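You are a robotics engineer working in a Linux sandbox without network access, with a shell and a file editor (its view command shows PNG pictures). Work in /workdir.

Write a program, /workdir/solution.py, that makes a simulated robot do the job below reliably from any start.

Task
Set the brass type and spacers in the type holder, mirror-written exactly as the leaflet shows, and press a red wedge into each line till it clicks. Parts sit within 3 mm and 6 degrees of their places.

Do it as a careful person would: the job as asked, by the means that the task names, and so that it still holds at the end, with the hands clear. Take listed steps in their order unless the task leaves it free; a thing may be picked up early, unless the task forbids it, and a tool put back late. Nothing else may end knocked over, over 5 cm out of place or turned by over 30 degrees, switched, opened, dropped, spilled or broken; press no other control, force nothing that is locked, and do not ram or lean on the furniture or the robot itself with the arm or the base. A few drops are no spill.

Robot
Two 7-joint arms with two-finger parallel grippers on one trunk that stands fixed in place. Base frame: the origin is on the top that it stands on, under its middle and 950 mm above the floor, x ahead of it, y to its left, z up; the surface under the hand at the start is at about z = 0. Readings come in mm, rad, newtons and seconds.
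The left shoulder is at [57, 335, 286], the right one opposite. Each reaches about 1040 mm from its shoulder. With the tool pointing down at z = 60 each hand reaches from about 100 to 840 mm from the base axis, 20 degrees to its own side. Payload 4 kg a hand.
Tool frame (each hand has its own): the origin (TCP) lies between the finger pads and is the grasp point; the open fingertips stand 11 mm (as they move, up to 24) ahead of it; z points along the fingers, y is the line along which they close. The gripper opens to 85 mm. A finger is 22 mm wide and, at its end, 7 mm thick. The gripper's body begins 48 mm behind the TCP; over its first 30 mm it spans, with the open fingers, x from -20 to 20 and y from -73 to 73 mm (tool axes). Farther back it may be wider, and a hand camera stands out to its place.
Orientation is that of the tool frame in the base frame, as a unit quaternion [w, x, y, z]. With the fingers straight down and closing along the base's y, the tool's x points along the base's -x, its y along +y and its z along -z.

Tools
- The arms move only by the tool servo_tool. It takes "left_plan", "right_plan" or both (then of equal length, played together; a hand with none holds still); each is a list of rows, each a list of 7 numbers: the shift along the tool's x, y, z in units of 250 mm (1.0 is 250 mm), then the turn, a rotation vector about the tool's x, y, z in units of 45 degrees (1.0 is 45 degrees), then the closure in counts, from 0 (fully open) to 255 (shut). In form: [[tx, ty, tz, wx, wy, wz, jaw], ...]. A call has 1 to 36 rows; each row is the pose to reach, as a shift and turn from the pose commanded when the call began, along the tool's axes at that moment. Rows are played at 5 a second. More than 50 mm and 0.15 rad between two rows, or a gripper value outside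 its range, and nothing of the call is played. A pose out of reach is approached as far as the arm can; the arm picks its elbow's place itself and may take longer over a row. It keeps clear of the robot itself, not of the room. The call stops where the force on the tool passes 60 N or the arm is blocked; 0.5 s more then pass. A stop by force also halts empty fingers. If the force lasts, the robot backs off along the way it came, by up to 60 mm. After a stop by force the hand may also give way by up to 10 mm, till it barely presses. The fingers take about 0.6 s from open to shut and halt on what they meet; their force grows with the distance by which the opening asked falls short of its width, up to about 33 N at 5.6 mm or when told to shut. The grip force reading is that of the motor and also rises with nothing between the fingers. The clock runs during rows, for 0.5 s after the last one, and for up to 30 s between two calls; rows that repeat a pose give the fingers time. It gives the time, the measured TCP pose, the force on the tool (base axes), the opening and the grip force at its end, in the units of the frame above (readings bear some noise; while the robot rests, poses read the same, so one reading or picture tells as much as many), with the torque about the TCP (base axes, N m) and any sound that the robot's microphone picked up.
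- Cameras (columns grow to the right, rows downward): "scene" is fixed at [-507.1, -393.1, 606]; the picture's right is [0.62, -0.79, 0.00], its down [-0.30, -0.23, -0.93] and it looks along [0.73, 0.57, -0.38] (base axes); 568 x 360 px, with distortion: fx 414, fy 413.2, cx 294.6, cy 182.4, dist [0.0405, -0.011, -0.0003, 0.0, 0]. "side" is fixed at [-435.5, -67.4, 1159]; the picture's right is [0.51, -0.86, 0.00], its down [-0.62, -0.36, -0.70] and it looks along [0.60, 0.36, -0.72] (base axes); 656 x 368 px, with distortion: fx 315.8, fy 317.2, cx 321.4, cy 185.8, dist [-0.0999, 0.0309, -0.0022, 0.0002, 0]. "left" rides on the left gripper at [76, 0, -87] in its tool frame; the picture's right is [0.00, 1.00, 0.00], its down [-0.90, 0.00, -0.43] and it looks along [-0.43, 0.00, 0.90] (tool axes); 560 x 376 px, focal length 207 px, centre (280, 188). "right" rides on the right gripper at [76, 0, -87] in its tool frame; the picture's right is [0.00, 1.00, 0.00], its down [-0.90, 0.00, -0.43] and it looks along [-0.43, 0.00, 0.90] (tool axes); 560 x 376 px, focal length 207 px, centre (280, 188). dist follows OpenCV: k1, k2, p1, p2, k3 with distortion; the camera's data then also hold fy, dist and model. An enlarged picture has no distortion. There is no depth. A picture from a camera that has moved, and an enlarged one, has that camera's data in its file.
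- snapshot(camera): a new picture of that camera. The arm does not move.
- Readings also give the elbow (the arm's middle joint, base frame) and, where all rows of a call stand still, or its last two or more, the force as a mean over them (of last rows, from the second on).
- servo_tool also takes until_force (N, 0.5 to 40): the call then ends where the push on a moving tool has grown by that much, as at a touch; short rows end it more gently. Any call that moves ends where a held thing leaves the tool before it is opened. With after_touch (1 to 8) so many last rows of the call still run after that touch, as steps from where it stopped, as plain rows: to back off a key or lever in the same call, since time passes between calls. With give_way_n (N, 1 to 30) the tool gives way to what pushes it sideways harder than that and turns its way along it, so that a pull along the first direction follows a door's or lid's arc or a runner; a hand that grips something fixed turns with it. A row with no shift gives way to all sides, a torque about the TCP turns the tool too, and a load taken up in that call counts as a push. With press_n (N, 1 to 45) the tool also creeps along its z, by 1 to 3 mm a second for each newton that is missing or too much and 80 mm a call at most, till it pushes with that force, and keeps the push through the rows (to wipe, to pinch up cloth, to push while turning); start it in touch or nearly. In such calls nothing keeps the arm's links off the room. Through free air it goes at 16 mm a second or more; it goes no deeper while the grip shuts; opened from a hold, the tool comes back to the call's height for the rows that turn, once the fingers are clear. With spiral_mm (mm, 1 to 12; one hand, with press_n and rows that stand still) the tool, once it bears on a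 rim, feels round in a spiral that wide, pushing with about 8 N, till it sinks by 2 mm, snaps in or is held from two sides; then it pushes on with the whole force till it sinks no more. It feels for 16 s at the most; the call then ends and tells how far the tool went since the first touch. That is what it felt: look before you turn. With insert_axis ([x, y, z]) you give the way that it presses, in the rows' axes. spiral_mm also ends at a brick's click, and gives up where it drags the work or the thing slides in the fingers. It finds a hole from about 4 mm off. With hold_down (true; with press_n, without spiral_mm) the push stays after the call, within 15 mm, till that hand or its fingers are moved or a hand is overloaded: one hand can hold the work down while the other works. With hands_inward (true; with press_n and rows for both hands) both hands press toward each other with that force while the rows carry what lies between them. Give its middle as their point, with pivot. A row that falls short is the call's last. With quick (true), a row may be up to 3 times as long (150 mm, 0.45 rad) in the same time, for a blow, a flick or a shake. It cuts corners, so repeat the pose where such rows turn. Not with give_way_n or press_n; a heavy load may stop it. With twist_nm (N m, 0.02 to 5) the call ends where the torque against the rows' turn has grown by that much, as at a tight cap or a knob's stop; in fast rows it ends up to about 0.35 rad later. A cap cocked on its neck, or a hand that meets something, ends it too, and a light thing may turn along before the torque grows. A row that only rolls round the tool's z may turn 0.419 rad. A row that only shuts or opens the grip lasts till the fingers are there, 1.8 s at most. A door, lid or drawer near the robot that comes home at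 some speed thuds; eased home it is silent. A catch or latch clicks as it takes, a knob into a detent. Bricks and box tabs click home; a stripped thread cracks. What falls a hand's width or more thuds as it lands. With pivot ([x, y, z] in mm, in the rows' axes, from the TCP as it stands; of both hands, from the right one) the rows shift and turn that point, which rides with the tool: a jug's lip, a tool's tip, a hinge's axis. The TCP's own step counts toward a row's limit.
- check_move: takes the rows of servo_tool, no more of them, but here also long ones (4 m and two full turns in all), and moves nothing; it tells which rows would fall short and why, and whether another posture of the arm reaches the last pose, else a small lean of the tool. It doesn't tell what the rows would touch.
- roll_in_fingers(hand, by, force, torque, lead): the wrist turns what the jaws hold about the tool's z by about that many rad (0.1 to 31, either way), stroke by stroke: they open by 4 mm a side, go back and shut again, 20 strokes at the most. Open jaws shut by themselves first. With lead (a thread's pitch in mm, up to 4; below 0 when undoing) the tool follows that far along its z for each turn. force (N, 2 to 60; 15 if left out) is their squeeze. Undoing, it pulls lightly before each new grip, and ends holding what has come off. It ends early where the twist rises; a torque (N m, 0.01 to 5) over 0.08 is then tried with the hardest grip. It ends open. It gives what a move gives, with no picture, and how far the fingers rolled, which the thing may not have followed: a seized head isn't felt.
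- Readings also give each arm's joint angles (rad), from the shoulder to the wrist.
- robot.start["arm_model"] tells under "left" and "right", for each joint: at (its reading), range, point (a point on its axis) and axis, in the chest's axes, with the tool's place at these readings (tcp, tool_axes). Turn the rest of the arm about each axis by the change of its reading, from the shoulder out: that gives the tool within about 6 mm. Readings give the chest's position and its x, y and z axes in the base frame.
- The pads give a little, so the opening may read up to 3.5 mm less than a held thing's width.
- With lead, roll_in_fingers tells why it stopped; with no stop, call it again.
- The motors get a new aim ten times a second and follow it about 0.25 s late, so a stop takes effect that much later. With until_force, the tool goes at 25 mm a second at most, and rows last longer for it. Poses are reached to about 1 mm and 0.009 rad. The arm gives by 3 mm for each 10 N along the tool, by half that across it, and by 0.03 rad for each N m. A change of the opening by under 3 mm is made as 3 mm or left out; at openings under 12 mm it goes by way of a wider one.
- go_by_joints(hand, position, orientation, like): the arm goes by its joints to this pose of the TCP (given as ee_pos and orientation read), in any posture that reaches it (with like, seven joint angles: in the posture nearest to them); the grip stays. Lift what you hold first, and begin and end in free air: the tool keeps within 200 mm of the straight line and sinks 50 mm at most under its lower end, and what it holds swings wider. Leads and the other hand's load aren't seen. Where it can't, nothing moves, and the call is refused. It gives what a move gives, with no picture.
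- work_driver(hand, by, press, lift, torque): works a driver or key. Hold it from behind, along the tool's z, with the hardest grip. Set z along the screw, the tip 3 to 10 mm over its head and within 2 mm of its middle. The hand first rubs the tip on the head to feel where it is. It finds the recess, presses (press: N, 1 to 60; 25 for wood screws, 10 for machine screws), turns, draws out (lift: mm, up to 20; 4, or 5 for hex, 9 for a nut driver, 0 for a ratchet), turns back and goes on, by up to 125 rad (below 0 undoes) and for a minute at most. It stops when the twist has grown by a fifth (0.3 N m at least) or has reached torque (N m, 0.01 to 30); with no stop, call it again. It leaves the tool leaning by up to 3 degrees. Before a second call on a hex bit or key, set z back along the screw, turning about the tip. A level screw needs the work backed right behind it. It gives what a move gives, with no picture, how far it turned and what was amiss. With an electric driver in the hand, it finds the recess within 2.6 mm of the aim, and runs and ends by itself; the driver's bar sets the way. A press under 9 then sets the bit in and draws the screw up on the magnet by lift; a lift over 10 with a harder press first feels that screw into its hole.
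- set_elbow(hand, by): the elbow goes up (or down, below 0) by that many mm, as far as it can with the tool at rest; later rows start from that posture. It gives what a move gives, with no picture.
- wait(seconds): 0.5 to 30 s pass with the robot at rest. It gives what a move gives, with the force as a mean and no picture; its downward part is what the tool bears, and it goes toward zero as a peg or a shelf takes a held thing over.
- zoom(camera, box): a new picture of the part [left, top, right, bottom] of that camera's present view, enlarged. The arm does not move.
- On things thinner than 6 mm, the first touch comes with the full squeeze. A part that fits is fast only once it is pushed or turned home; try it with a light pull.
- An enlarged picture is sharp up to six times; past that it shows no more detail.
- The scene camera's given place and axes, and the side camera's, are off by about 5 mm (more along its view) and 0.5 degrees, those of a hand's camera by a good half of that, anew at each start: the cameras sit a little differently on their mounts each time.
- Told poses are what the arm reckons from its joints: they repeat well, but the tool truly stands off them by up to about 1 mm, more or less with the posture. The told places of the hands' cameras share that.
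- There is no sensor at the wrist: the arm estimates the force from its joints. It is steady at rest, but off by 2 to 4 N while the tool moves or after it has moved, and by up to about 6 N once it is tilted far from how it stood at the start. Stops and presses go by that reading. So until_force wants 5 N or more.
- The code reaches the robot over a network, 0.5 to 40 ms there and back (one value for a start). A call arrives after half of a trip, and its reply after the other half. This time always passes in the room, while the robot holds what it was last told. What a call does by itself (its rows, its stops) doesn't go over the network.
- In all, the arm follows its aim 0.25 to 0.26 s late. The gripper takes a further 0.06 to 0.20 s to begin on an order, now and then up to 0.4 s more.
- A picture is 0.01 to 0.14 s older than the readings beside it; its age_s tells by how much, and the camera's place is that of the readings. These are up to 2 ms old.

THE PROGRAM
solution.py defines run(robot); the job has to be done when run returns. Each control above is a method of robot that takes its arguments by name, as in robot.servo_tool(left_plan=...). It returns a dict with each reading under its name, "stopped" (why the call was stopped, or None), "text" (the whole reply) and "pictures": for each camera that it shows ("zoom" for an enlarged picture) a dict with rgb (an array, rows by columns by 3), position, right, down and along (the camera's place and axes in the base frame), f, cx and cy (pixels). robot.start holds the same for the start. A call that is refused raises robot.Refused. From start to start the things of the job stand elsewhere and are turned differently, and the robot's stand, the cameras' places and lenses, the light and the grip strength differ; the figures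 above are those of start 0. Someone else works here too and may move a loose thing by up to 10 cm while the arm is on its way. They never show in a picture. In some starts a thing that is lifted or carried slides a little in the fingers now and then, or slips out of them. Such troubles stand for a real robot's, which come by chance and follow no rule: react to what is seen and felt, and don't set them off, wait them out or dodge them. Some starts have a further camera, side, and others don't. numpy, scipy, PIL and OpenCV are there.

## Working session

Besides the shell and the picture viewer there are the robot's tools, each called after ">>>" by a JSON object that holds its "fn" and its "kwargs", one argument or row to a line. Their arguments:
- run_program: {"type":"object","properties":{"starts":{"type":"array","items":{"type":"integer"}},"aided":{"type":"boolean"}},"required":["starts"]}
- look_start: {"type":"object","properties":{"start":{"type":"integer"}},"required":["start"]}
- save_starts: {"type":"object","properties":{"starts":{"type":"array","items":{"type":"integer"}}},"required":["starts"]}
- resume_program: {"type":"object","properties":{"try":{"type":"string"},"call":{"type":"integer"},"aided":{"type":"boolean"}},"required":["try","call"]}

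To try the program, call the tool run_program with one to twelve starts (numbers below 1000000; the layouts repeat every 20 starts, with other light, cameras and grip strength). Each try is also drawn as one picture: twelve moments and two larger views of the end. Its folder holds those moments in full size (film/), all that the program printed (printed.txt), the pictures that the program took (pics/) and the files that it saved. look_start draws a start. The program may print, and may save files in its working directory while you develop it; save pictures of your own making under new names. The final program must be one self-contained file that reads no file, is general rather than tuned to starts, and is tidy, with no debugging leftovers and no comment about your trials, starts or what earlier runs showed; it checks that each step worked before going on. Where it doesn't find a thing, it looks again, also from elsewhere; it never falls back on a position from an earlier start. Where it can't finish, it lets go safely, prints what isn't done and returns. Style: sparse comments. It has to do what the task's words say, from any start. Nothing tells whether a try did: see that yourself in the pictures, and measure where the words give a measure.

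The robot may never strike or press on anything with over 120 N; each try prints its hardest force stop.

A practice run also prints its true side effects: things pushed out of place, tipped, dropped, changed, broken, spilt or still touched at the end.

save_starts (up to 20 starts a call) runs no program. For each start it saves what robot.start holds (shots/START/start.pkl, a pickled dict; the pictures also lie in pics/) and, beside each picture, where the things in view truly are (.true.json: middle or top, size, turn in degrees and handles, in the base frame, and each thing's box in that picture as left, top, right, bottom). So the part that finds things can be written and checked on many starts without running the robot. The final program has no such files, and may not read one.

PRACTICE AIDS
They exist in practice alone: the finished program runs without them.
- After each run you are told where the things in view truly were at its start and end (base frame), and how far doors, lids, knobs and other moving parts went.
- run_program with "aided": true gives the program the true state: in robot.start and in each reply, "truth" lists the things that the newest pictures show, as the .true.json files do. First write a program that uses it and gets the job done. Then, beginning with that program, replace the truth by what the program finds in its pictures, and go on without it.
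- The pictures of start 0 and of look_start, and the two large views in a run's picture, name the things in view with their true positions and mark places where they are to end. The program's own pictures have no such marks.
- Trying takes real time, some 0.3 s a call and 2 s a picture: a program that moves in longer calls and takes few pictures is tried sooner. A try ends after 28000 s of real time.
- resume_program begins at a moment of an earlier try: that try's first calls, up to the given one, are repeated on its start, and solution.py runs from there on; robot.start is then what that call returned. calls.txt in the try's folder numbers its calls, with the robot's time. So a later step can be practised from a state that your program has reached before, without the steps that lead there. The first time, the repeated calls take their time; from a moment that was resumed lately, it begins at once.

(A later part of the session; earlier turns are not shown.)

```bash
cd /workdir && cat dev/p5.py
```

```text
# ---------------------------------------------------------------- the job

class GiveUp(Exception):
    pass


class Mishap(Exception):
    """A step went wrong in a way that can be put right."""


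def around(centre, x, y, heights=(0, 30)):
    return np.vstack([rectangle(-x, x, -y, y, z) for z in heights]) + [centre[0], centre[1], 0]


def cube(centre, half):
    return around(centre, half, half, (centre[2] - half / 2, centre[2] + half / 2))


def plausible(piece):
    return piece.match > (0.5 if piece.shape.glyph and piece.standing else 0.38)


class Job:
    HOME_YAW, LOOK_HEIGHT, SURVEY_HEIGHT = 90.0, 105.0, 165.0
    TILES = (-70, -165), (-70, -325), (115, -325), (115, -165), (115, -5)
    OUTER_TILES = (-70, -5), (-70, 100), (115, 100), (115, -440), (-70, -440)

    def __init__(self, robot):
        self.robot, self.arm, self.forme = robot, Arm(robot, "left"), Holder()
        self.scene, self.held = Scene(self.arm), None
        self.last_seen, self.to_search, self.pad_give = None, None, []

    # Getting about

    def clear_the_way(self):
        other = Arm(self.robot, "right")
        for arm in (other, self.arm):
            arm.move(Pose([*arm.pose.p[:2], max(arm.pose.p[2], 340)], arm.pose.R))
        other.move(hand_at([250, -470, 400], -130))

    def rise(self, height):
        self.go(Pose([*self.arm.pose.p[:2], max(height, self.arm.pose.p[2])], self.arm.pose.R))

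    def go(self, *goals, step=None, **options):
        """Moves the hand, and notices if it loses what it holds."""
        arm, start = self.arm, self.arm.pose.p
        done = arm.move(*goals, step=step or (25 if self.held else 40), **options)
        if self.held and arm.stopped:
            arm.move(rest=2)
        if self.held and arm.gap < 4:
            log('LOST', self.held.name, arm.gap, arm.pose.p)
            back, lost = (start - arm.pose.p) * [1, 1, 0], self.held
            self.held = None
            self.last_seen = self.to_search = arm.pose.p + unit(back) * min(60, np.linalg.norm(back))
            self.rise(75)
            raise Mishap(f"the {lost.name} slipped out of the fingers")
        return done

    def way(self, goal, height):
        """A level way to above the goal, bent where the turning hand would sweep into the tall things."""
        corners = self.arm.route(goal, height)
        if not self.scene.holder:
            return corners
        poses = self.arm.path(corners, 25, corners[0])
        bends = np.array([self.scene.trespass(pose) for pose in poses])
        bends = np.maximum(0, bends - np.minimum(bends[0], bends[-1]))
        return [corners[0], *map(Pose.moved, poses, -bends), corners[-1]] if bends.max() > 2 else corners

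    def safe_height(self, goal, gap):
        """The lowest height at which the hand and its load clear everything on the way to the goal."""
        arm, scene = self.arm, self.scene
        load = [(Pose(self.held.pose.p), np.abs(self.held.pose.R) @ self.held.shape.half)] if self.held else []
        things = np.vstack([scene.solids(), scene.clutter]) if scene.holder else np.zeros((0, 3))
        height = max(arm.pose.p[2], goal.p[2], 45)
        while True:
            ways = self.way(goal, height)
            checks = (distances(pose, gap, things, load) for pose in arm.path(ways, 15, ways[0]))
            if all(min(gaps.min(initial=99), lowest - 20) > 8 for gaps, lowest in checks):
                return height
            height += 10

    def travel(self, goal, gap=None):
        """Takes the hand over what is in the way; by feel, if it has to leave the open space."""
        arm = self.arm
        cramped = self.scene.holder and max(map(self.scene.among_tall_things, (arm.pose, goal))) > 5
        caution = {"until_force": 12} if cramped else {}
        for attempt in range(3):
            if self.scene.holder and (attempt == 2 or arm.wrist_flipped or arm.shoulder_wound):
                self.rise(150)
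                middle = np.r_[self.scene.anchor + [40, -150], 330]
                self.go(arm.pointing_down(arm.pose, middle))
                arm.unwind(hand_at(middle, self.HOME_YAW))
                log('UNWIND', arm.joints)
            arm.raise_elbow()
            height = self.safe_height(goal, max(arm.gap, gap or 0)) + 60 * attempt
            if height > arm.pose.p[2] + 3 and gap is not None:
                self.rise(height)
            first, *between, last = self.way(goal, height)
            rising, sinking = (2 * (height > end.p[2] + 3) for end in (arm.pose, goal))
            if self.go(*[first] * rising, *between, *[last] * sinking, goal, gap=gap, rest=2, **caution):
                return
            log('TRAVEL failed', attempt, arm.stopped, arm.miss(goal), arm.joints)
            self.go(*arm.way_back())
        raise Mishap("the arm could not get where it had to")

    def lookout(self, p, yaw):
        """A pose near p, at its height, that the arm can take and that keeps off the tall things."""
        p, anchor, low = np.array(p, float), self.scene.anchor, p[2] < 320
        if low:
            p[:2] = np.clip(p[:2], (anchor[0] - 170, max(anchor[1] - 400, -270)), anchor + [140, 20])
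        for _ in range(100):
            way = (p - self.arm.shoulder) * [1, 1, 0]
            twist = (yaw - bearing(way)) % 360
            pose = hand_at(p, yaw + np.clip(twist, 30, 330) - twist)
            if low:
                pose = pose.moved(-self.scene.trespass(pose))
            if self.arm.reaches(pose, 8):
                break
            p += 5 * (unit(unit(way) - EY) if np.linalg.norm(way) < 400 else -unit(way))
        return pose

    def look(self, points, eye, height, yaw=HOME_YAW):
        """A view of the points with the camera above eye and the fingertips at this height."""
        goal = self.lookout([*(eye[:2] + 76 * about(EZ, yaw)[:2, 0]), height], yaw)
        if self.held:
            self.travel(goal)
        else:
            with suppress(Mishap):
                self.travel(goal, gap=85)
        view = self.arm.picture(points)
        if self.held:
            view.screens.append((self.arm.pose * self.held.pose, self.held.shape.half + 3))
        return view

    # Finding things

    def find_holder(self):
        scene = self.scene
        looks = [(eye, 330) for eye in ([330, 110], [330, -60], [430, 250], [250, 280], [480, 0])]
        if scene.holder:
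            looks.insert(0, (scene.holder.pose.p[:2] - [0, 60], 190))
        for eye, height in looks:
            middle = np.add(eye, [0, 0.27 * height])
            view = self.look(around(middle, 220, 220), np.array(eye), height)
            likeness, pose = spot_holder(self.forme, view, middle, (150, 170))
            log('holder', likeness, pose.p, pose.yaw)
            holder = Piece(self.forme, pose).fit([view], (4, 3, 2, 1.2), play=RESTING)
            log('holder match', holder.match)
            if likeness > 0.6 or likeness > 0.4 and holder.match > 0.55:
                scene.holder = holder
                scene.anchor = pose.p[:2] if scene.anchor is None else scene.anchor
                return
        raise GiveUp("the type holder was not found")

    def track_holder(self, views):
        """Refits the holder; tells whether it was still about where it had been."""
        holder = self.scene.holder
        screens = [(holder.pose * piece.pose, piece.shape.half) for piece in self.forme.pieces]
        seen = Piece(self.forme, holder.pose).fit(views, screens=screens, play=RESTING)
        log('channel', seen.match, Piece(self.forme, seen.pose).judge(views, screens, seen.pose.R[:, 0]).match, sp(holder.pose.inv() * seen.pose))
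        found = seen.match > 0.45 and seen.judge(views, screens, across=seen.pose.R[:, 0]).match > 0.35
        if found:
            holder.pose = seen.pose
        return found

    def calibrate_camera(self):
        holder, views = self.scene.holder, []
        for yaw, height, side in ((30, 200, 50), (120, 200, -50), (210, 200, 50), (290, 200, -40),
                                  (270, 90, 0), (180, 90, 0), (90, 90, 0), (20, 90, 0)):
            eye = holder.pose.p - 25 * EY + about(EZ, yaw) @ [-55, side, 0]
            views.append(self.look(holder.pose(rectangle(-100, 100, -48, 48, Holder.TOP)), eye, height, yaw))
        mount = calibrate(views, holder)
        log('mount', sp(mount), 'holder', sp(holder.pose), 'match', holder.match, [round(Piece(self.forme, holder.pose).judge([v]).match, 2) for v in views])
        if min(holder.judge([view]).match for view in views) < 0.35:
            return False
        rib = holder.pose(grid(np.arange(-70, 70, 2), np.arange(-8, 9), Holder.TOP))
        self.arm.mount, self.arm.balance = mount, 125 / np.mean([view.sample(view.rgb, rib) for view in views[:4]], (0, 1, 2))
        return True

    def scan(self, centre, half, height, spread, top):
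        """Four views of a patch from its corners; near the tall things, two of them with the hand turned round."""
        x, y = self.scene.anchor
        middle = np.array([np.clip(centre[0], x - 170 + spread, x + 140 - spread), centre[1], 0])
        near, points = half[1] - 0.27 * (height + 85), around(centre, *half, (0, top - 7))
        corners = (90, 0, -0.8), (90, 1.2, -1), (90, 1.4, 0.8), (90, 0.2, 1)
        if centre[1] - near - 1.3 * spread > y - 90:
            corners = (270, 1.2, -1), (270, 1, 0.8), *corners[1:3]
        return [self.look(points, middle + about(EZ, yaw) @ [-near - back * spread, side * spread, 0], height, yaw)
                for yaw, back, side in corners]

    def top_near(self, spot, reach):
        """The greatest height at which a loose piece's top can be near the spot."""
        return 37 if outside(np.array([[*spot[:2], 0]]), [self.scene.holder.box], reach)[0] else 66

    def take_stock(self, views, centre, half, covered, guesses, top):
        """Notes afresh the pieces on a patch of the table."""
        scene = self.scene
        beyond = [piece for piece in scene.loose if not covered(piece.pose.p)]
        fixed = [scene.holder] + [p for p in beyond if p.sure and (np.abs(p.pose.p[:2] - centre) < half + 40).all()]
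        known = []
        for piece in scene.loose:
            seeing = [view for view in views if view.sees(piece.pose.p)]
            if piece.sure and piece not in beyond:
                again = Piece(piece.shape, piece.pose).fit(seeing, (1.8, 1.2, 0.8, 0.6), scene.holder.boxes)
                if again.match > 0.38 and angle_of(again.pose.R @ piece.pose.R.T) < 8:
                    again.pose.R, again.sure = piece.pose.R, True
                    known.append(again)
        found, cloud = find_pieces(views, centre, half, fixed, known, guesses, top)
        scene.loose = [piece for piece in found if covered(piece.pose.p)]
        scene.loose += [p for p in beyond if all(overlap(p.box, other.box) < 2 for other in scene.loose)]
        scene.loose += [p for p in found if not covered(p.pose.p) and all(overlap(p.box, other.box) < 2 for other in scene.loose)]
        return [piece for piece in found if piece in scene.loose and not piece.sure], cloud

    def survey(self, tiles, anywhere=False):
        """Looks over tiles of the table; anywhere takes in the top of the holder too."""
        scene, half = self.scene, np.array([112, 90])
        tiles = scene.anchor + tiles
        top = max(self.top_near(tile, 90) for tile in tiles) if anywhere else 37
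        views = [view for tile in tiles for view in self.scan(tile, half, self.SURVEY_HEIGHT, 70, top)]
        keep('survey%04d' % _count[0], dict(views=pack(views), anchor=scene.anchor, holder=(scene.holder.pose.p, scene.holder.pose.R), tiles=tiles, top=top, state=snapshot(self)))
        if top > 37:
            self.check_line_ends()

        def covered(points):
            return (np.abs(points[..., None, :2] - tiles) < half - 10).all(-1).any(-1)

        centre, reach = (tiles.max(0) + tiles.min(0)) / 2, np.ptp(tiles, axis=0) / 2 + half
        found, (points, ways) = self.take_stock(views, centre, reach, covered, (), top)
        for piece in found:
            piece.sure = piece.standing and piece.score > 70 and covered(piece.pose.p)
            log('  found', show(piece))
        scene.note_clutter(points, ways, covered)

    def read_from_the_side(self, piece):
        """Looks at a lying letter's face, and again if that turns out to be on another side."""
        screens = self.scene.holder.boxes + [other.box for other in self.scene.loose if other.sure]
        for _ in range(3):
            facing = unit(piece.pose.R[:, 2] * [1, 1, 0])
            views = [*piece.views, self.look(cube(piece.pose.p, 25), piece.pose.p + 160 * facing, 90, bearing(-facing))]
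            piece = identify(piece.fit(views, (1.0, 0.6), screens), views, screens)
            if piece.pose.R[:, 2] @ facing > 0.5 or abs(piece.pose.R[2, 2]) > 0.72:
                break
        return piece

    def examine(self, guess):
        """Looks closely at where a piece seems to be and notes afresh what lies there."""
        scene, spot, half = self.scene, guess.pose.p, np.array([30, 30])
        top = self.top_near(spot, 15)
        views = self.scan(spot, (34, 28), self.LOOK_HEIGHT + top - 37, 65, top)
        keep('near%04d' % _count[0], dict(views=pack(views), spot=spot, top=top, state=snapshot(self)))

        def covered(point):
            return np.linalg.norm(point[:2] - spot[:2]) < 18

        scene.loose = [piece for piece in scene.loose if np.linalg.norm(piece.pose.p[:2] - spot[:2]) > 8]
        for piece in self.take_stock(views, spot[:2], half, covered, [guess], top)[0]:
            scene.loose.remove(piece)
            if covered(piece.pose.p) and piece.shape.glyph and abs(piece.pose.R[2, 2]) < 0.72 and piece.score > 22:
                log('  first', show(piece))
                piece = self.read_from_the_side(piece)
            piece.sure = covered(piece.pose.p) and piece.score > (28 if piece.name == "wide" else 20)
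            log('  examined', show(piece), piece.sure)
            if piece.sure:
                scene.forget_clutter(piece)
                if piece.lean < 6 and abs(piece.bottom) < 1.5:
                    piece.pose = piece.lying_at(piece.pose.p)
            if piece.sure or not covered(piece.pose.p) and piece.score > 22:
                scene.loose.append(piece)

    def stand_in_for(self, name):
        """A lying letter of about this width that was taken for one of which there are too many."""
        counts, shape = Counter(piece.name for piece in self.scene.loose + self.forme.pieces if piece.sure), SHAPES[name]
        for piece in sorted(self.scene.loose, key=lambda p: not self.just_handled(p)):
            if (piece.sure and shape.glyph and piece.shape.glyph and not piece.standing
                    and counts[piece.name] > STOCK[piece.name] and abs(piece.shape.half[0] - shape.half[0]) < 1.3):
                piece.shape = shape
                return piece

    def just_handled(self, piece):
        return self.last_seen is not None and np.linalg.norm(piece.pose.p[:2] - self.last_seen[:2]) < 28
< truncated lines 283-300 >
... != SHAPES[name].colour, -p.score))
            if named or unsure:
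                self.examine((named + unsure)[0])
            elif searches:
                self.survey(searches.pop(0), anywhere=True)
            else:
                break
        raise GiveUp(f"no {name} was found")

    def view_holder(self):
        """Two views of the whole holder, which is refitted to them."""
        for _ in range(2):
            holder = self.scene.holder
            points = holder.pose(around([0, 0], 95, 48, [30]))
            views = [self.look(points, holder.pose.p + [side, -50, 0], 110) for side in (-35, 35)]
            if self.track_holder(views):
                break
            self.find_holder()
        return views

    def still_set(self, piece, views):
        holder = self.scene.holder
        screens = [(holder.pose * pose, half) for pose, half in self.forme.boxes if pose is not piece.pose]
        seen = Piece(piece.shape, holder.pose * piece.pose).fit(views, (2, 1.2, 0.8, 0.6), screens, RESTING)
        off = (holder.pose * piece.pose).inv() * seen.pose
        log('  still', piece.name, seen.match, sp(off))
        return seen.match > (0.42 if piece.shape.glyph else 0.3) and np.linalg.norm(off.p) < 3 and angle_of(off.R) < 6

    def check_line_ends(self):
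        """Takes pieces that were knocked out of an open line's end off the list of those set."""
        views = self.view_holder()
        for pieces in self.forme.lines:
            while pieces and pieces[-1].name != "wedge" and not self.still_set(pieces[-1], views):
                self.scene.loose.append(Piece(pieces[-1].shape, self.scene.holder.pose * pieces.pop().pose))

    # Handling pieces

    def pick(self, piece, grip):
        arm, scene = self.arm, self.scene
        hand = piece.pose * grip.hand
        up = unit(EZ - hand.R[2, 1] * hand.R[:, 1])
        clear = (piece.corners @ up).max() - hand.p @ up + 11 * abs(hand.R[:, 0] @ up)
        self.travel(hand.moved((clear + 14) * up), gap=grip.gap)
        view = arm.picture(cube(piece.pose.p, 22))
        others = scene.holder.boxes + [other.box for other in scene.loose if other is not piece and other.sure]
        seen = Piece(piece.shape, piece.pose).fit([view], screens=others, play=RESTING)
        log('hover', show(seen), 'shift', seen.pose.p - piece.pose.p, wrap(seen.pose.yaw - piece.pose.yaw))
        piece.sure, self.last_seen = False, piece.pose.p
        if not plausible(seen):
            raise Mishap(f"the {piece.name} is not where it was seen")
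        hand = seen.pose * grip.hand
        self.go(hand.moved((clear + 4) * up))
        self.go(hand, until_force=8)
        miss = hand.inv()(arm.pose.p)
        if np.linalg.norm(miss) < 3:
            self.go(gap=0)
        excess = arm.gap - grip.width - np.median(self.pad_give or [0])
        log('closed', arm.gap, grip.width, excess, miss, arm.force)
        gripped = excess < 1.5 and (excess > -3.5 if grip.on_faces else arm.gap > 6)
        # A spacer's two long sides differ by a millimetre only, which the fingers tell better than the camera.
        rolled = (piece.shape.colour == "grey" and grip.on_faces and abs(grip.hand.R[0, 1]) < 0.5
                  and 0.6 < excess * np.sign(20.5 - grip.width) < 1.5)
        if rolled:
            piece.pose, piece.sure = seen.pose * Pose(R=about(EX, 90)), True
        elif not gripped:
            scene.failed.append(hand)
        if rolled or not gripped:
            self.go(gap=grip.gap)
            self.go(arm.aim.moved((clear + 14) * up))
            raise Mishap(f"the {piece.name} was not gripped as planned")
        scene.failed.clear()
        if piece.shape.glyph and piece.upright and grip.width == BODY:
            self.pad_give.append(arm.gap - BODY)
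        self.held = Piece(piece.shape, (grip.hand * Pose(miss * [1, 0, 1])).inv())
        scene.loose.remove(piece)
        self.go(arm.aim.moved((clear + 14) * up))

    def check_hold(self, points=()):
        """A view of the held piece, which also tells where it sits in the fingers now."""
        arm = self.arm
        expected = arm.pose * self.held.pose
        view = arm.picture(np.vstack([cube(expected.p, 22), *points]))
        seen = in_the_fingers(Piece(self.held.shape, expected), view, arm.pose)
        log('hold', seen.match, seen.match, sp(expected.inv() * seen.pose), 'across', np.linalg.norm(np.cross(seen.pose.p - expected.p, unit(expected.p - view.pose.p))), 'gap', arm.gap)
        if seen.match > 0.4:
            self.held.pose = arm.pose.inv() * seen.pose
        view.screens.append(seen.box)
        return view

    def release(self):
        arm = self.arm
        piece, self.held = Piece(self.held.shape, arm.pose * self.held.pose), None
        self.go(gap=np.ptp(piece.corners @ arm.pose.R[:, 1]) + 7)
        self.go(arm.aim.moved(30 * EZ), rest=1)
        self.last_seen = piece.pose.p
        return piece

    def put_down(self, goal):
        """Stands the held piece on the table; it has to be looked at again before it is trusted."""
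        self.travel(goal.moved(14 * EZ) * self.held.pose.inv())
        self.check_hold()
        hand = goal * self.held.pose.inv()
        if not self.arm.reaches(hand):
            hand = Pose(goal.p, self.arm.pose.R) * Pose(-self.held.pose.p)
        lowest = min((hand * self.held.pose)(self.held.shape.corners)[:, 2].min(), lowest_point(hand, self.arm.gap))
        hand = hand.moved(-lowest * EZ)
        self.go(hand.moved(7 * EZ))
        self.go(hand.moved(-0.3 * EZ), until_force=6, step=2)
        log('put', self.arm.pose.p - hand.p, self.arm.force)
        self.scene.loose.append(self.release())

    def put_aside(self):
        spot = self.scene.free_spots(self.scene.solids())[0]
        self.put_down(Piece(self.held.shape, self.arm.pose * self.held.pose).lying_at(spot))

    def beside(self, slot):
        return self.scene.holder.pose(around([slot.p[0], slot.p[1] / 3], 45, 40, [Holder.TOP]))

    def fit_to_set(self):
        """Whether the held piece sits in the fingers so that they stay off the rim and the piece before."""
        shape, hand = self.held.shape, self.held.pose.inv()
        tips = hand([[11, 0, 0], [-11, 0, 0]])
        return (tips[:, 2].min() + shape.half[2] > Holder.TOP - Holder.FLOOR - 0.5 and tips[:, 0].max() < shape.half[0] + 2
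                and tips[:, 2].min() < shape.half[2] - 2 and -hand.R[2, 2] > 0.83)

    def line_up(self, slot, shift):
        """Brings the held piece to a place above its slot, by sight."""
        def goal():
            return self.scene.holder.pose * slot.moved(shift) * self.held.pose.inv()

        for _ in range(5):
            if not (self.fit_to_set() and self.arm.reaches(goal())):
                break
            self.travel(goal())
            if not self.track_holder([self.check_hold([self.beside(slot)])]):
                self.find_holder()
            elif self.arm.miss(goal()) < 4 and self.fit_to_set():
                return
        raise Mishap(f"the {self.held.name} could not be lined up with its place")

    def insert(self, line):
        arm, scene, shape = self.arm, self.scene, self.held.shape
        slot, wedge = self.forme.slot(shape, line), shape.name == "wedge"
        back, above = (0, 1.7) if wedge else (4, 1.2)

        def hand(x, y, z):
            return scene.holder.pose * slot.moved([x, y, z]) * self.held.pose.inv()

        for side in (0, 0.7, -0.7, 1.4, -1.4):
            self.line_up(slot, [-back, 0, 28])
            self.go(hand(-back, side, 25))
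            self.go(hand(-back, side, above), until_force=7, step=5)
            height = (arm.pose.p - hand(0, 0, 0).p)[2]
            log('lowered', hand(-back, 0, 0).inv()(arm.pose.p), arm.force)
            if height < (7.5 if wedge else 4.5):
                break
            self.go(arm.aim.moved(12 * EZ))
        else:
            self.to_search = arm.pose.p
            raise Mishap(f"the {shape.name} did not go down into the channel")
        if not wedge:
            self.go(hand(self.forme.slack(line) + 0.5, side / 2, height + 0.2), step=2.5)
            log('slid', self.forme.slack(line), hand(0, 0, 0).inv()(arm.pose.p), arm.force)
        piece = self.release()
        view = arm.picture(self.beside(slot))
        view.screens.append(piece.box)
        tracked = self.track_holder([view])
        view.screens.pop()
        piece.pose = scene.holder.pose * slot.moved(max(0, height) * wedge * EZ)
        piece.fit([view], screens=scene.holder.boxes, play=RESTING)
        log('SET', shape.name, piece.match, sp((scene.holder.pose * slot).inv() * piece.pose))
        piece.sure = tracked and plausible(piece) and scene.seated(piece, line)
        scene.loose.append(piece)
        if not tracked:
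            self.view_holder()
        return piece

    def press_wedge(self, wedge):
        """Presses on the wedge with the shut fingers; tells whether it clicked."""
        arm = self.arm
        top = wedge.pose.p + wedge.shape.half[2] * EZ
        # The hand leans away from the shoulder to reach the wedge, and toward the plain end to spare the leaflet.
        hands = [Pose(top, about(np.cross(EZ, top - arm.shoulder), lean) @ self.scene.holder.pose.R)
                 * Pose((5 + tilt / 4) * EX, FLIP @ about(EY, tilt)) * Pose(-11 * EX)
                 for tilt in (0, -8, -15) for lean in (0, 3, 6, 9, 12)]
        hand = min(hands, key=lambda hand: (not arm.reaches(hand, 3), self.scene.among_tall_things(hand) // 6))
        self.travel(hand.moved(14 * EZ), gap=0)
        self.go(hand.moved(-2.5 * EZ), until_force=6)
        log('touch', arm.pose.p - hand.p, arm.force)
        for force in (18, 32, 45):
            if not arm.clicked:
                self.go(press_n=force, insert_axis=(-hand.R[2]).tolist(), rest=5)
                log('press', force, arm.pose.p - hand.p, arm.force, arm.clicked)
        self.go(hand.moved(22 * EZ), rest=1)
        return arm.clicked

    def drag(self, piece):
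        """Draws a piece that lies in a channel away from the line's end, with the shut fingers pressed on it."""
        arm, holder = self.arm, self.scene.holder
        way = -holder.pose.R[:, 0]
        shift = way * np.clip(holder.pose.inv()(piece.pose.p)[0] + Holder.END - 19, 0, 35)
        hand = hand_at([*(piece.pose.p + 6 * way)[:2], Holder.TOP - 3], bearing(way))
        self.travel(hand.moved(28 * EZ), gap=0)
        self.go(hand, until_force=6)
        log('drag touch', arm.pose.p, arm.force)
        self.go(arm.aim.moved(shift), step=3, press_n=8)
        log('dragged', arm.pose.p, arm.force)
        self.go(arm.aim.moved(28 * EZ))
        piece.pose, piece.sure = piece.pose.moved(shift), False
        self.last_seen = piece.pose.p

    def clear_away(self, pieces, line):
        """Takes a step toward having the first of these pieces out of the way; tells whether there was one to take."""
        for piece in pieces:
            if not piece.sure:
                self.examine(piece)
                return True
            if piece.name not in SPARES and (plan := self.scene.plan(piece, line, aside=True)):
                piece.pose, grip, goal = plan
                self.pick(piece, grip)
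                self.put_down(goal)
                return True
        return False

    def advance(self, name, line, moves):
        """Takes one more step toward having this piece in the line's next place."""
        scene = self.scene
        seated = [piece for piece in scene.loose if piece.name == name and piece.sure and scene.seated(piece, line)]
        piece = seated[0] if seated else self.find(name)
        if not scene.seated(piece, line):
            if not scene.on_holder(piece) and self.clear_away(filter(scene.on_holder, scene.loose), line):
                return
            if not (plan := scene.plan(piece, line, moves)):
                if scene.on_holder(piece) and piece.bottom < Holder.TOP - 3:
                    return self.drag(piece)
                piece.sure = self.clear_away(scene.neighbours(piece), line)
                return
            piece.pose, grip, goal = plan
            self.arm.clicked = False
            self.pick(piece, grip)
            return self.put_down(goal) if goal else self.insert(line)
        if name == "wedge" and not self.press_wedge(piece):
            piece.sure = False
            return self.view_holder()
        scene.loose.remove(piece)
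        self.forme.add(piece.shape, line, scene.holder.pose.inv()(piece.pose.p)[0])
        self.last_seen = None
        save_state(self, name)

    def set_type(self):
        self.clear_the_way()
        for _ in range(3):
            self.find_holder()
            if self.calibrate_camera():
                break
        else:
            raise GiveUp("the hand's camera could not be matched to the holder")
        self.scene.anchor = self.scene.holder.pose.p[:2].copy()
        self.survey(self.TILES)
        save_state(self, 'start')
        self.set_lines()

    def set_lines(self):
        steps = Counter()
        for line, names in enumerate(LINES):
            while (count := len(self.forme.lines[line])) < len(names):
                steps[line, count] += 1
                if steps[line, count] > 20:
                    raise GiveUp(f"the {names[count]} could not be set in line {line + 1}")
                log('=====', names[count])
                try:
                    if self.held:
                        self.put_aside()
                    self.advance(names[count], line, steps[line, count] - 1)
                except (Mishap, self.robot.Refused) as mishap:
                    print(f"Trying again: {mishap}.")
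                    log('MISHAP', mishap)

    def faults(self):
        views = self.view_holder()
        return [f"the {piece.name} in line {line + 1} is not seen in its place"
                for line, pieces in enumerate(self.forme.lines) for piece in pieces if not self.still_set(piece, views)]

    def withdraw(self):
        """Puts down what the hand still holds and takes the hand up, clear of everything."""
        with suppress(Mishap, self.robot.Refused):
            if self.held:
                self.put_aside()
        with suppress(Mishap, self.robot.Refused):
            self.rise(140)
            if self.scene.holder and not self.held:
                self.travel(self.lookout([*(self.scene.anchor + [40, -120]), 250], self.HOME_YAW), gap=85)


def run(robot):
    job = Job(robot)
    try:
        job.set_type()
        faults = job.faults()
    except Exception as trouble:
        log(_tb.format_exc())
        faults = [str(trouble)]
        faults += [f"line {line + 1} still lacks {' '.join(names[len(done):])}"
                   for line, (names, done) in enumerate(zip(LINES, job.forme.lines)) if len(done) < len(names)]
    job.withdraw()
    print("Not done: " + "; ".join(faults) if faults else "Both lines are set and their wedges have clicked.")
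```

```bash
cd /workdir && cat dev/p3.py
```

```text
class Holder:
    """The holder and the pieces set in it, about its base's middle: x toward the plain end, y toward the first line."""

    name, colour, glyph, half = "holder", None, None, np.array([92.5, 44, 12.5])
    TOP, FLOOR, END, LANES, LANE = 25.0, 16.0, 80.5, (24.0, -24.0), 10.8

    def __init__(self):
        self.lines = [], []
        self.channels = [rectangle(-self.END, self.END, y - self.LANE, y + self.LANE, self.TOP) for y in self.LANES]
        self.strip = rectangle(-89.6, -82.75, -38, 38, self.TOP)
        self.corners = np.vstack([rectangle(-92.5, 92.5, -44, 44, z) for z in (0, self.TOP)])
        rims = strokes([e for corners in self.channels for e in loop(corners)], 2.0, 1.0)
        paint = strokes(loop(self.strip), 2.0, 1.0)
        self.marks = (*(np.concatenate(pair) for pair in zip(rims, paint)), np.vstack([np.cross(EZ, rims[1]), 0 * paint[1]]))
        walls = [(0, 0, 92.5, 13.2), (0, 39.4, 92.5, 4.6), (0, -39.4, 92.5, 4.6), (86.5, 0, 6, 44), (-86.5, 0, 6, 44)]
        self.frame = [(Pose([x, y, self.TOP / 2]), np.array([a, b, self.TOP / 2])) for x, y, a, b in walls]
        self.frame.append((Pose([0, 0, self.FLOOR / 2]), np.array([92.5, 44, self.FLOOR / 2])))

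    @property
    def pieces(self):
        return [*self.lines[0], *self.lines[1]]

    @property
    def boxes(self):
        return self.frame + [piece.box for piece in self.pieces]

    @property
    def skin(self):
        top = grid(np.linspace(-92, 92, 47), np.linspace(-43, 43, 23), self.TOP).reshape(-1, 3)
        top[(np.abs(top[:, 0]) < self.END) & (np.abs(np.abs(top[:, 1]) - self.LANES[0]) < self.LANE), 2] = self.FLOOR
        return np.vstack([top, self.marks[0]] + [piece.pose(piece.shape.skin) for piece in self.pieces])

    def filled_to(self, line):
        return min((piece.pose.p[0] - piece.shape.half[0] for piece in self.lines[line]), default=99)

    def outline(self, eye):
        points, bare = self.marks[0], np.ones(len(self.marks[0]), bool)
        for line, y in enumerate(self.LANES):
            end = self.filled_to(line) - 4
            bare &= (np.abs(points[:, 1] - y) > 12) | (points[:, 0] < max(end, -82))
        parts = [[part[bare] for part in self.marks]]
        for piece in self.pieces:
            points, along, lengths, dark = piece.shape.outline(eye - piece.pose.p)
            top = points[:, 2] > piece.shape.half[2] - 0.1
            parts.append([points[top] + piece.pose.p, along[top], 0.25 * lengths[top], dark[top]])
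        return [np.concatenate(part) for part in zip(*parts)]

    def slot(self, shape, line):
        """Where the line's next piece goes."""
        start = min(self.END, self.filled_to(line))
        x = (start - self.END) / 2 if shape.name == "wedge" else start - shape.half[0]
        return Pose([x, self.LANES[line], self.FLOOR + shape.half[2]])

    def slack(self, line):
        """By how much the line could be pushed together."""
        return max(0.0, self.END - sum(2 * piece.shape.half[0] for piece in self.lines[line]) - self.filled_to(line))

    def add(self, shape, line, x):
        """Notes a piece as set at x, and those before it as pushed along by it."""
        pieces = self.lines[line]
        pieces.append(Piece(shape, Pose([x, self.LANES[line], self.FLOOR + shape.half[2]])))
        pieces[-1].sure = True
        widths = np.array([2 * piece.shape.half[0] for piece in pieces])
        packed = self.END - np.cumsum(widths) + widths / 2
        gaps = np.clip(packed - [piece.pose.p[0] for piece in pieces], 0, None)
        for piece, x in zip(pieces, packed - np.minimum.accumulate(gaps[::-1])[::-1]):
            piece.pose.p[0] = x


def spot_holder(holder, view, centre, half, yaws=range(0, 360, 4)):
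    """The holder's rough pose and likeness, from a top view of it with the pieces set so far."""
    step = 2.0
    drawing = np.full((97, 97, 3), 130, np.float32)
    paints = [(c, (30, 30, 30)) for c in holder.channels] + [(holder.strip, (150, 25, 25))]
    tints = {"brass": (125, 95, 45), "grey": (140, 140, 140), "red": (150, 25, 25)}
    paints += [(piece.corners[:4], tints[piece.shape.colour]) for piece in holder.pieces]
    for corners, colour in paints:
        cv2.fillPoly(drawing, [np.int32(16 * (corners[:, :2] / step + 48))], colour, shift=4)
    mask = cv2.fillPoly(np.zeros((97, 97), np.float32), [np.int32(holder.corners[:4, :2] / step + 48)], 1)
    xs, ys = (np.arange(c - h - 96, c + h + 97, step) for c, h in zip(centre, half))
    points = grid(xs, ys, holder.TOP)
    mix = np.float32([[0.3, 0.5, 0.2], [1.5, -1.5, 0]])
    photo = cv2.transform(np.where(view.sees(points)[..., None], view.sample(view.rgb, points), np.float32(100)), mix)
    drawing = cv2.GaussianBlur(cv2.transform(drawing, mix), (0, 0), 0.8)
    best = (-1.0, None)
    for yaw in yaws:
        turn = cv2.getRotationMatrix2D((48, 48), -yaw, 1)
        pattern, where = cv2.warpAffine(drawing, turn, (97, 97)), np.round(cv2.warpAffine(mask, turn, (97, 97)))
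        likeness = np.nan_to_num(cv2.matchTemplate(photo, pattern, cv2.TM_CCOEFF_NORMED, mask=where), posinf=0, neginf=0)
        row, col = np.unravel_index(np.where(likeness <= 1, likeness, 0).argmax(), likeness.shape)
        if likeness[row, col] > best[0]:
            best = likeness[row, col], Pose([xs[col + 48], ys[row + 48], 0], about(EZ, yaw))
    return best


def calibrate(views, holder):
    """Finds how the camera truly sits on the hand, and the holder's pose, from views all round it."""
    spots = [spot_holder(holder.shape, view, holder.pose.p[:2], (20, 20), [holder.pose.yaw])[1].p for view in views]
    A = np.vstack([np.c_[np.eye(2), -view.told.R[:2, :2]] for view in views])
    rough = np.linalg.lstsq(A, np.concatenate([spot[:2] for spot in spots]), rcond=None)[0]
    holder.pose, mount = Pose([*rough[:2], 0], about(EZ, holder.pose.yaw)), Pose([*rough[2:], 0])
    stiffness = np.array([4, 4, 6, 0.008, 0.008, 0.008, 1e3, 1e3, 0.1, 0.002, 0.002, 1e3]) ** -2.0
    for reach in (4, 4, 3, 2, 1.2, 0.8, 0.6, 0.6):
        state = np.r_[mount.p, turn_of(mount.R), holder.pose.p * EZ, np.cross(EZ, holder.pose.R[:, 2])]
        A, b = np.diag(stiffness), -stiffness * state
        for view in views:
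            view.pose = view.told * mount
            points, normal, offset, clarity, lengths = holder.evidence(view, reach, ())
            weight = lengths * clarity ** 2 / (1 + (2 * offset / reach) ** 2)
            J = np.c_[-normal @ view.pose.R, -np.cross(points - view.pose.p, normal) @ view.pose.R,
                      normal, np.cross(points - holder.pose.p, normal)]
            A, b = A + J.T @ (J * weight[:, None]), b + J.T @ (weight * offset)
        step = np.linalg.solve(A, b).reshape(4, 3)
        mount, holder.pose = mount * Pose(step[0], spin(step[1])), holder.pose.moved(step[2], step[3])
    for view in views:
        view.pose = view.told * mount
    holder.judge(views)
    return mount


# ---------------------------------------------------------------- moving

DOWN = np.diag([-1.0, 1.0, -1.0])
TIP, WRIST, UPPER_ARM, FOREARM = 24.0, 333.5, 420.8, 314.3
FINGER = (11, 0, 7.5, 0, 24), (7, 0, 13.5, 7, 24), (11, 0, 15, 24, 40), (14, 4, 34, 40, 58), (20, -4, 48, 58, 72)
# Corners of what stands out from the hand: the cameras, the block opposite them, the finger links and the wrist.
BULK = np.array([(x, side * y, -z) for side in (-1, 1) for x, y, depths in (
    (94, 22, (105, 130)), (74, 47, (160, 182)), (-58, 20, (102, 136)), (20, 70, (72, 100)), (-20, 70, (72, 100)),
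    *((x, y, range(110, 390, 30)) for x, y in ((-39, 16), (-16, 39), (16, 39), (39, 16)))) for z in depths])
CAMERA = Pose([76, 0, -87 - TIP], np.array([[0, 1, 0], [-0.902, 0, -0.432], [-0.432, 0, 0.902]]).T)


def hand_at(p, yaw, tilt=0.0):
    """A fingertip pose; yaw 0 has the camera toward the robot, and a tilt above 0 raises the camera."""
    return Pose(p, about(EZ, yaw) @ DOWN @ about(EY, tilt))


def hand_boxes(gap):
    """The fingers, their links, the gripper's body, the wrist and the camera about the fingertips' middle."""
    parts = [(0, side * (gap + inner + outer) / 2, x, (outer - inner) / 2, low, high) for side in (-1, 1)
             for x, inner, outer, low, high in FINGER]
    parts += [(0, 0, 22, 70, 72, 102), (0, 0, 48, 48, 102, 380), (50, 0, 50, 50, 98, 160)]
    return [(Pose([x, y, -(low + high) / 2]), np.array([wide, deep, (high - low) / 2])) for x, y, wide, deep, low, high in parts]


class Arm:
    """One arm; its poses are those of the point between the fingertips."""

    def __init__(self, robot, side):
        self.robot, self.side = robot, side
        self.sign = 1 if side == "left" else -1
        self.shoulder = np.array([57.0, 335 * self.sign, 286])
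        self.lens = robot.start["pictures"][side]
        self.mount, self.balance, self.offsets = Pose(), 1.0, []
        self.jaw, self.clicked, self.trail = 0, False, []
        self.note(robot.start)

    def note(self, reply, aim=None):
        """Takes in the readings, and keeps track of the pose commanded, from which rows count."""
        w, x, y, z = reply[self.side + "_orientation"]
        self.pose = Pose(reply[self.side + "_ee_pos"], Rotation.from_quat([x, y, z, w]).as_matrix()) * Pose(TIP * EZ)
        if aim is None or reply["stopped"] or self.miss(aim) > 3:
            aim = self.pose
        self.aim = aim.moved(0.15 * (self.pose.p - aim.p), 0.15 * turn_of(self.pose.R @ aim.R.T))
        self.gap, self.joints = reply[self.side + "_grip_width"], np.degrees(reply[self.side + "_joint angles"])
        self.elbow, self.stopped = reply[self.side + "_elbow"], reply.get("stopped")
        self.listen(reply)
        self.force = np.array(reply[self.side + "_ft_force"])

    def listen(self, reply):
        sounds = [line for line in reply.get("text", "").splitlines() if line.startswith("heard")]
        self.clicked |= any("snap" in sound or "click" in sound for sound in sounds)

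    def twist(self, pose):
        """How far the hand is wound up from the end of its last joint's travel, in degrees."""
        return self.sign * (pose.yaw - bearing(pose(-WRIST * EZ) - self.shoulder)) % 360

    def highest_elbow(self, pose):
        arm = pose(-WRIST * EZ) - self.shoulder
        span, way = np.linalg.norm(arm), unit(arm)
        ahead = min((UPPER_ARM ** 2 - FOREARM ** 2 + span ** 2) / (2 * span), UPPER_ARM)
        return self.shoulder + ahead * way + np.sqrt(UPPER_ARM ** 2 - ahead ** 2) * unit(EZ - way[2] * way)

    def strain(self, pose, spare=0.0):
        """How awkward a pose is for the arm; endless if it is out of reach."""
        wrist = pose(-WRIST * EZ)
        forearm = unit(wrist - self.highest_elbow(pose))
        hinge = unit(np.cross(forearm, pose.R[:, 2]))
        bend, swivel = np.degrees(np.arccos(np.clip([forearm @ pose.R[:, 2], hinge @ unit(np.cross(EZ, forearm))], -1, 1)))
        simple = 180 - self.twist(pose)
        roll = max(abs(simple), abs(simple + wrap(self.sign * (bearing(hinge @ pose.R * [1, -1, 0]) - 90) - simple)))
        if not 250 + spare < np.linalg.norm(wrist - self.shoulder) < 724 - spare or bend > 107 or roll > 166:
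            return np.inf
        return 0.08 * max(0, roll - 90) + 0.2 * max(0, roll - 140) + 0.5 * max(0, 22 - bend) + 0.3 * max(0, swivel - 80)

    def reaches(self, pose, spare=0.0):
        return self.strain(pose, spare) < np.inf

    def pointing_down(self, pose, p):
        """The upright pose at p in which the last joint is wound as far as in this pose."""
        return hand_at(p, bearing(p - self.shoulder) + self.sign * self.twist(pose))

    def route(self, goal, height):
        """Corners of a level way to above the goal; a leaning hand is righted before it turns, lest the wrist flip."""
        a, b = (Pose([*pose.p[:2], height], pose.R) for pose in (self.pose, goal))
        if abs(self.twist(a) - self.twist(b)) < 25 or max(a.R[2, 2], b.R[2, 2]) < -0.95:
            return [a, b]
        return [a, self.pointing_down(a, 0.75 * a.p + 0.25 * b.p), self.pointing_down(b, 0.25 * a.p + 0.75 * b.p), b]

    def path(self, goals, step, start=None):
        """Poses along straight lines through the goals, turning the way that the last joint allows."""
        at, path = start or self.aim, []
        wound = self.twist(at)
        wound += 360 * round((180 - self.joints[6] - wound) / 360)
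        for goal in goals:
            swing = wrap(bearing(goal(-WRIST * EZ) - self.shoulder) - bearing(at(-WRIST * EZ) - self.shoulder))
            shortest = wrap(self.twist(goal) - wound)
            end = wound + shortest if abs(shortest) < 25 or self.wrist_flipped else self.twist(goal)
            turn = self.sign * (end - wound) + swing
            a, b = (turn_of(about(EZ, -pose.yaw) @ pose.R @ DOWN) for pose in (at, goal))
            angle = np.hypot(np.radians(turn), np.linalg.norm(b - a))
            n = int(max((np.linalg.norm(goal.p - at.p) + TIP * np.linalg.norm(b - a)) / step, angle / 0.135)) + 1
            path += [Pose(at.p + k * (goal.p - at.p), about(EZ, at.yaw + k * turn) @ spin(a + k * (b - a)) @ DOWN)
                     for k in np.arange(1, n + 1) / n]
            at, wound = goal, end
        return path

    def move(self, *goals, gap=None, step=40.0, rest=0, **options):
        """Goes through the goals; tells whether it went all the way."""
        if gap is not None:
            self.jaw = float(np.clip(255 * (1 - gap / 85.2), 0, 255))
        path = self.path(goals, step) or [self.aim]
        self.trail = [self.aim, *path]
        path += path[-1:] * rest
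        while path:
            origin, rows = (self.aim * Pose(-TIP * EZ)).inv(), []
            while path and len(rows) < 36:
                row = origin * path[0] * Pose(-TIP * EZ)
                if angle_of(row.R) > 170:
                    break
                rows.append([*map(float, row.p / 250), *map(float, turn_of(row.R) / (np.pi / 4)), self.jaw])
                aim = path.pop(0)
            self.note(self.robot.servo_tool(**{self.side + "_plan": rows}, **options), aim)
            if self.stopped or self.miss(aim) > 6 and "press_n" not in options:
                return False
        return True

    def way_back(self):
        """The poses of the last move, from where it got to back to where it began."""
        return self.trail[np.argmin([self.miss(pose) for pose in self.trail])::-1]

    def miss(self, goal):
        return np.linalg.norm(goal.p - self.pose.p) + 0.5 * angle_of(goal.R @ self.pose.R.T)

    @property
    def wrist_flipped(self):
        return abs(self.joints[4]) > 90 and self.joints[5] < 0

    @property
    def shoulder_wound(self):
        return abs(self.joints[0]) > 130

    def raise_elbow(self):
        if self.highest_elbow(self.pose)[2] - self.elbow[2] > 45:
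            with suppress(self.robot.Refused):
                self.note(self.robot.set_elbow(hand=self.side, by=200))

    def unwind(self, goal):
        """Goes by the joints to a goal in free air, into the plain posture with the elbow up."""
        tcp = goal * Pose(-TIP * EZ)
        x, y, z, w = Rotation.from_matrix(tcp.R).as_quat().tolist()
        like = np.radians([-bearing(tcp.p - self.shoulder), 10, 0, 95, 0, 75, 180 - self.twist(goal)])
        with suppress(self.robot.Refused):
            self.note(self.robot.go_by_joints(hand=self.side, position=tcp.p.tolist(), orientation=[w, x, y, z],
                                              like=like.tolist()))

    def picture(self, points):
        """An enlarged view that takes in the points."""
        size = np.array(self.lens["rgb"].shape[1::-1])
        q = (self.pose * CAMERA * self.mount).inv()(points)
        uv = [self.lens["cx"], self.lens["cy"]] + self.lens["f"] * q[:, :2] / np.maximum(q[:, 2:], 1)
        low, high = np.clip(uv.min(0), 0, size), np.clip(uv.max(0), 0, size)
        half = max(*(high - low) / size, 1 / 6) * size / 2
        mid = np.clip((low + high) / 2, half, size - half)
        reply = self.robot.zoom(camera=self.side, box=[*map(float, mid - half), *map(float, mid + half)])
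        self.listen(reply)
        picture = reply["pictures"]["zoom"]
        # The camera's told place is brought into step with the hand's.
        self.offsets.append((self.pose * CAMERA).p - picture["position"])
        view = View(dict(picture, position=picture["position"] + np.mean(self.offsets, 0)), self.mount, self.balance)
        hand = self.pose * Pose((TIP - np.interp(self.gap, [22, 45, 85], [24, 22, 11])) * -EZ)
        view.screens = [(hand * pose, half + 1) for pose, half in hand_boxes(self.gap)[:2 * len(FINGER)]]
        return view
```

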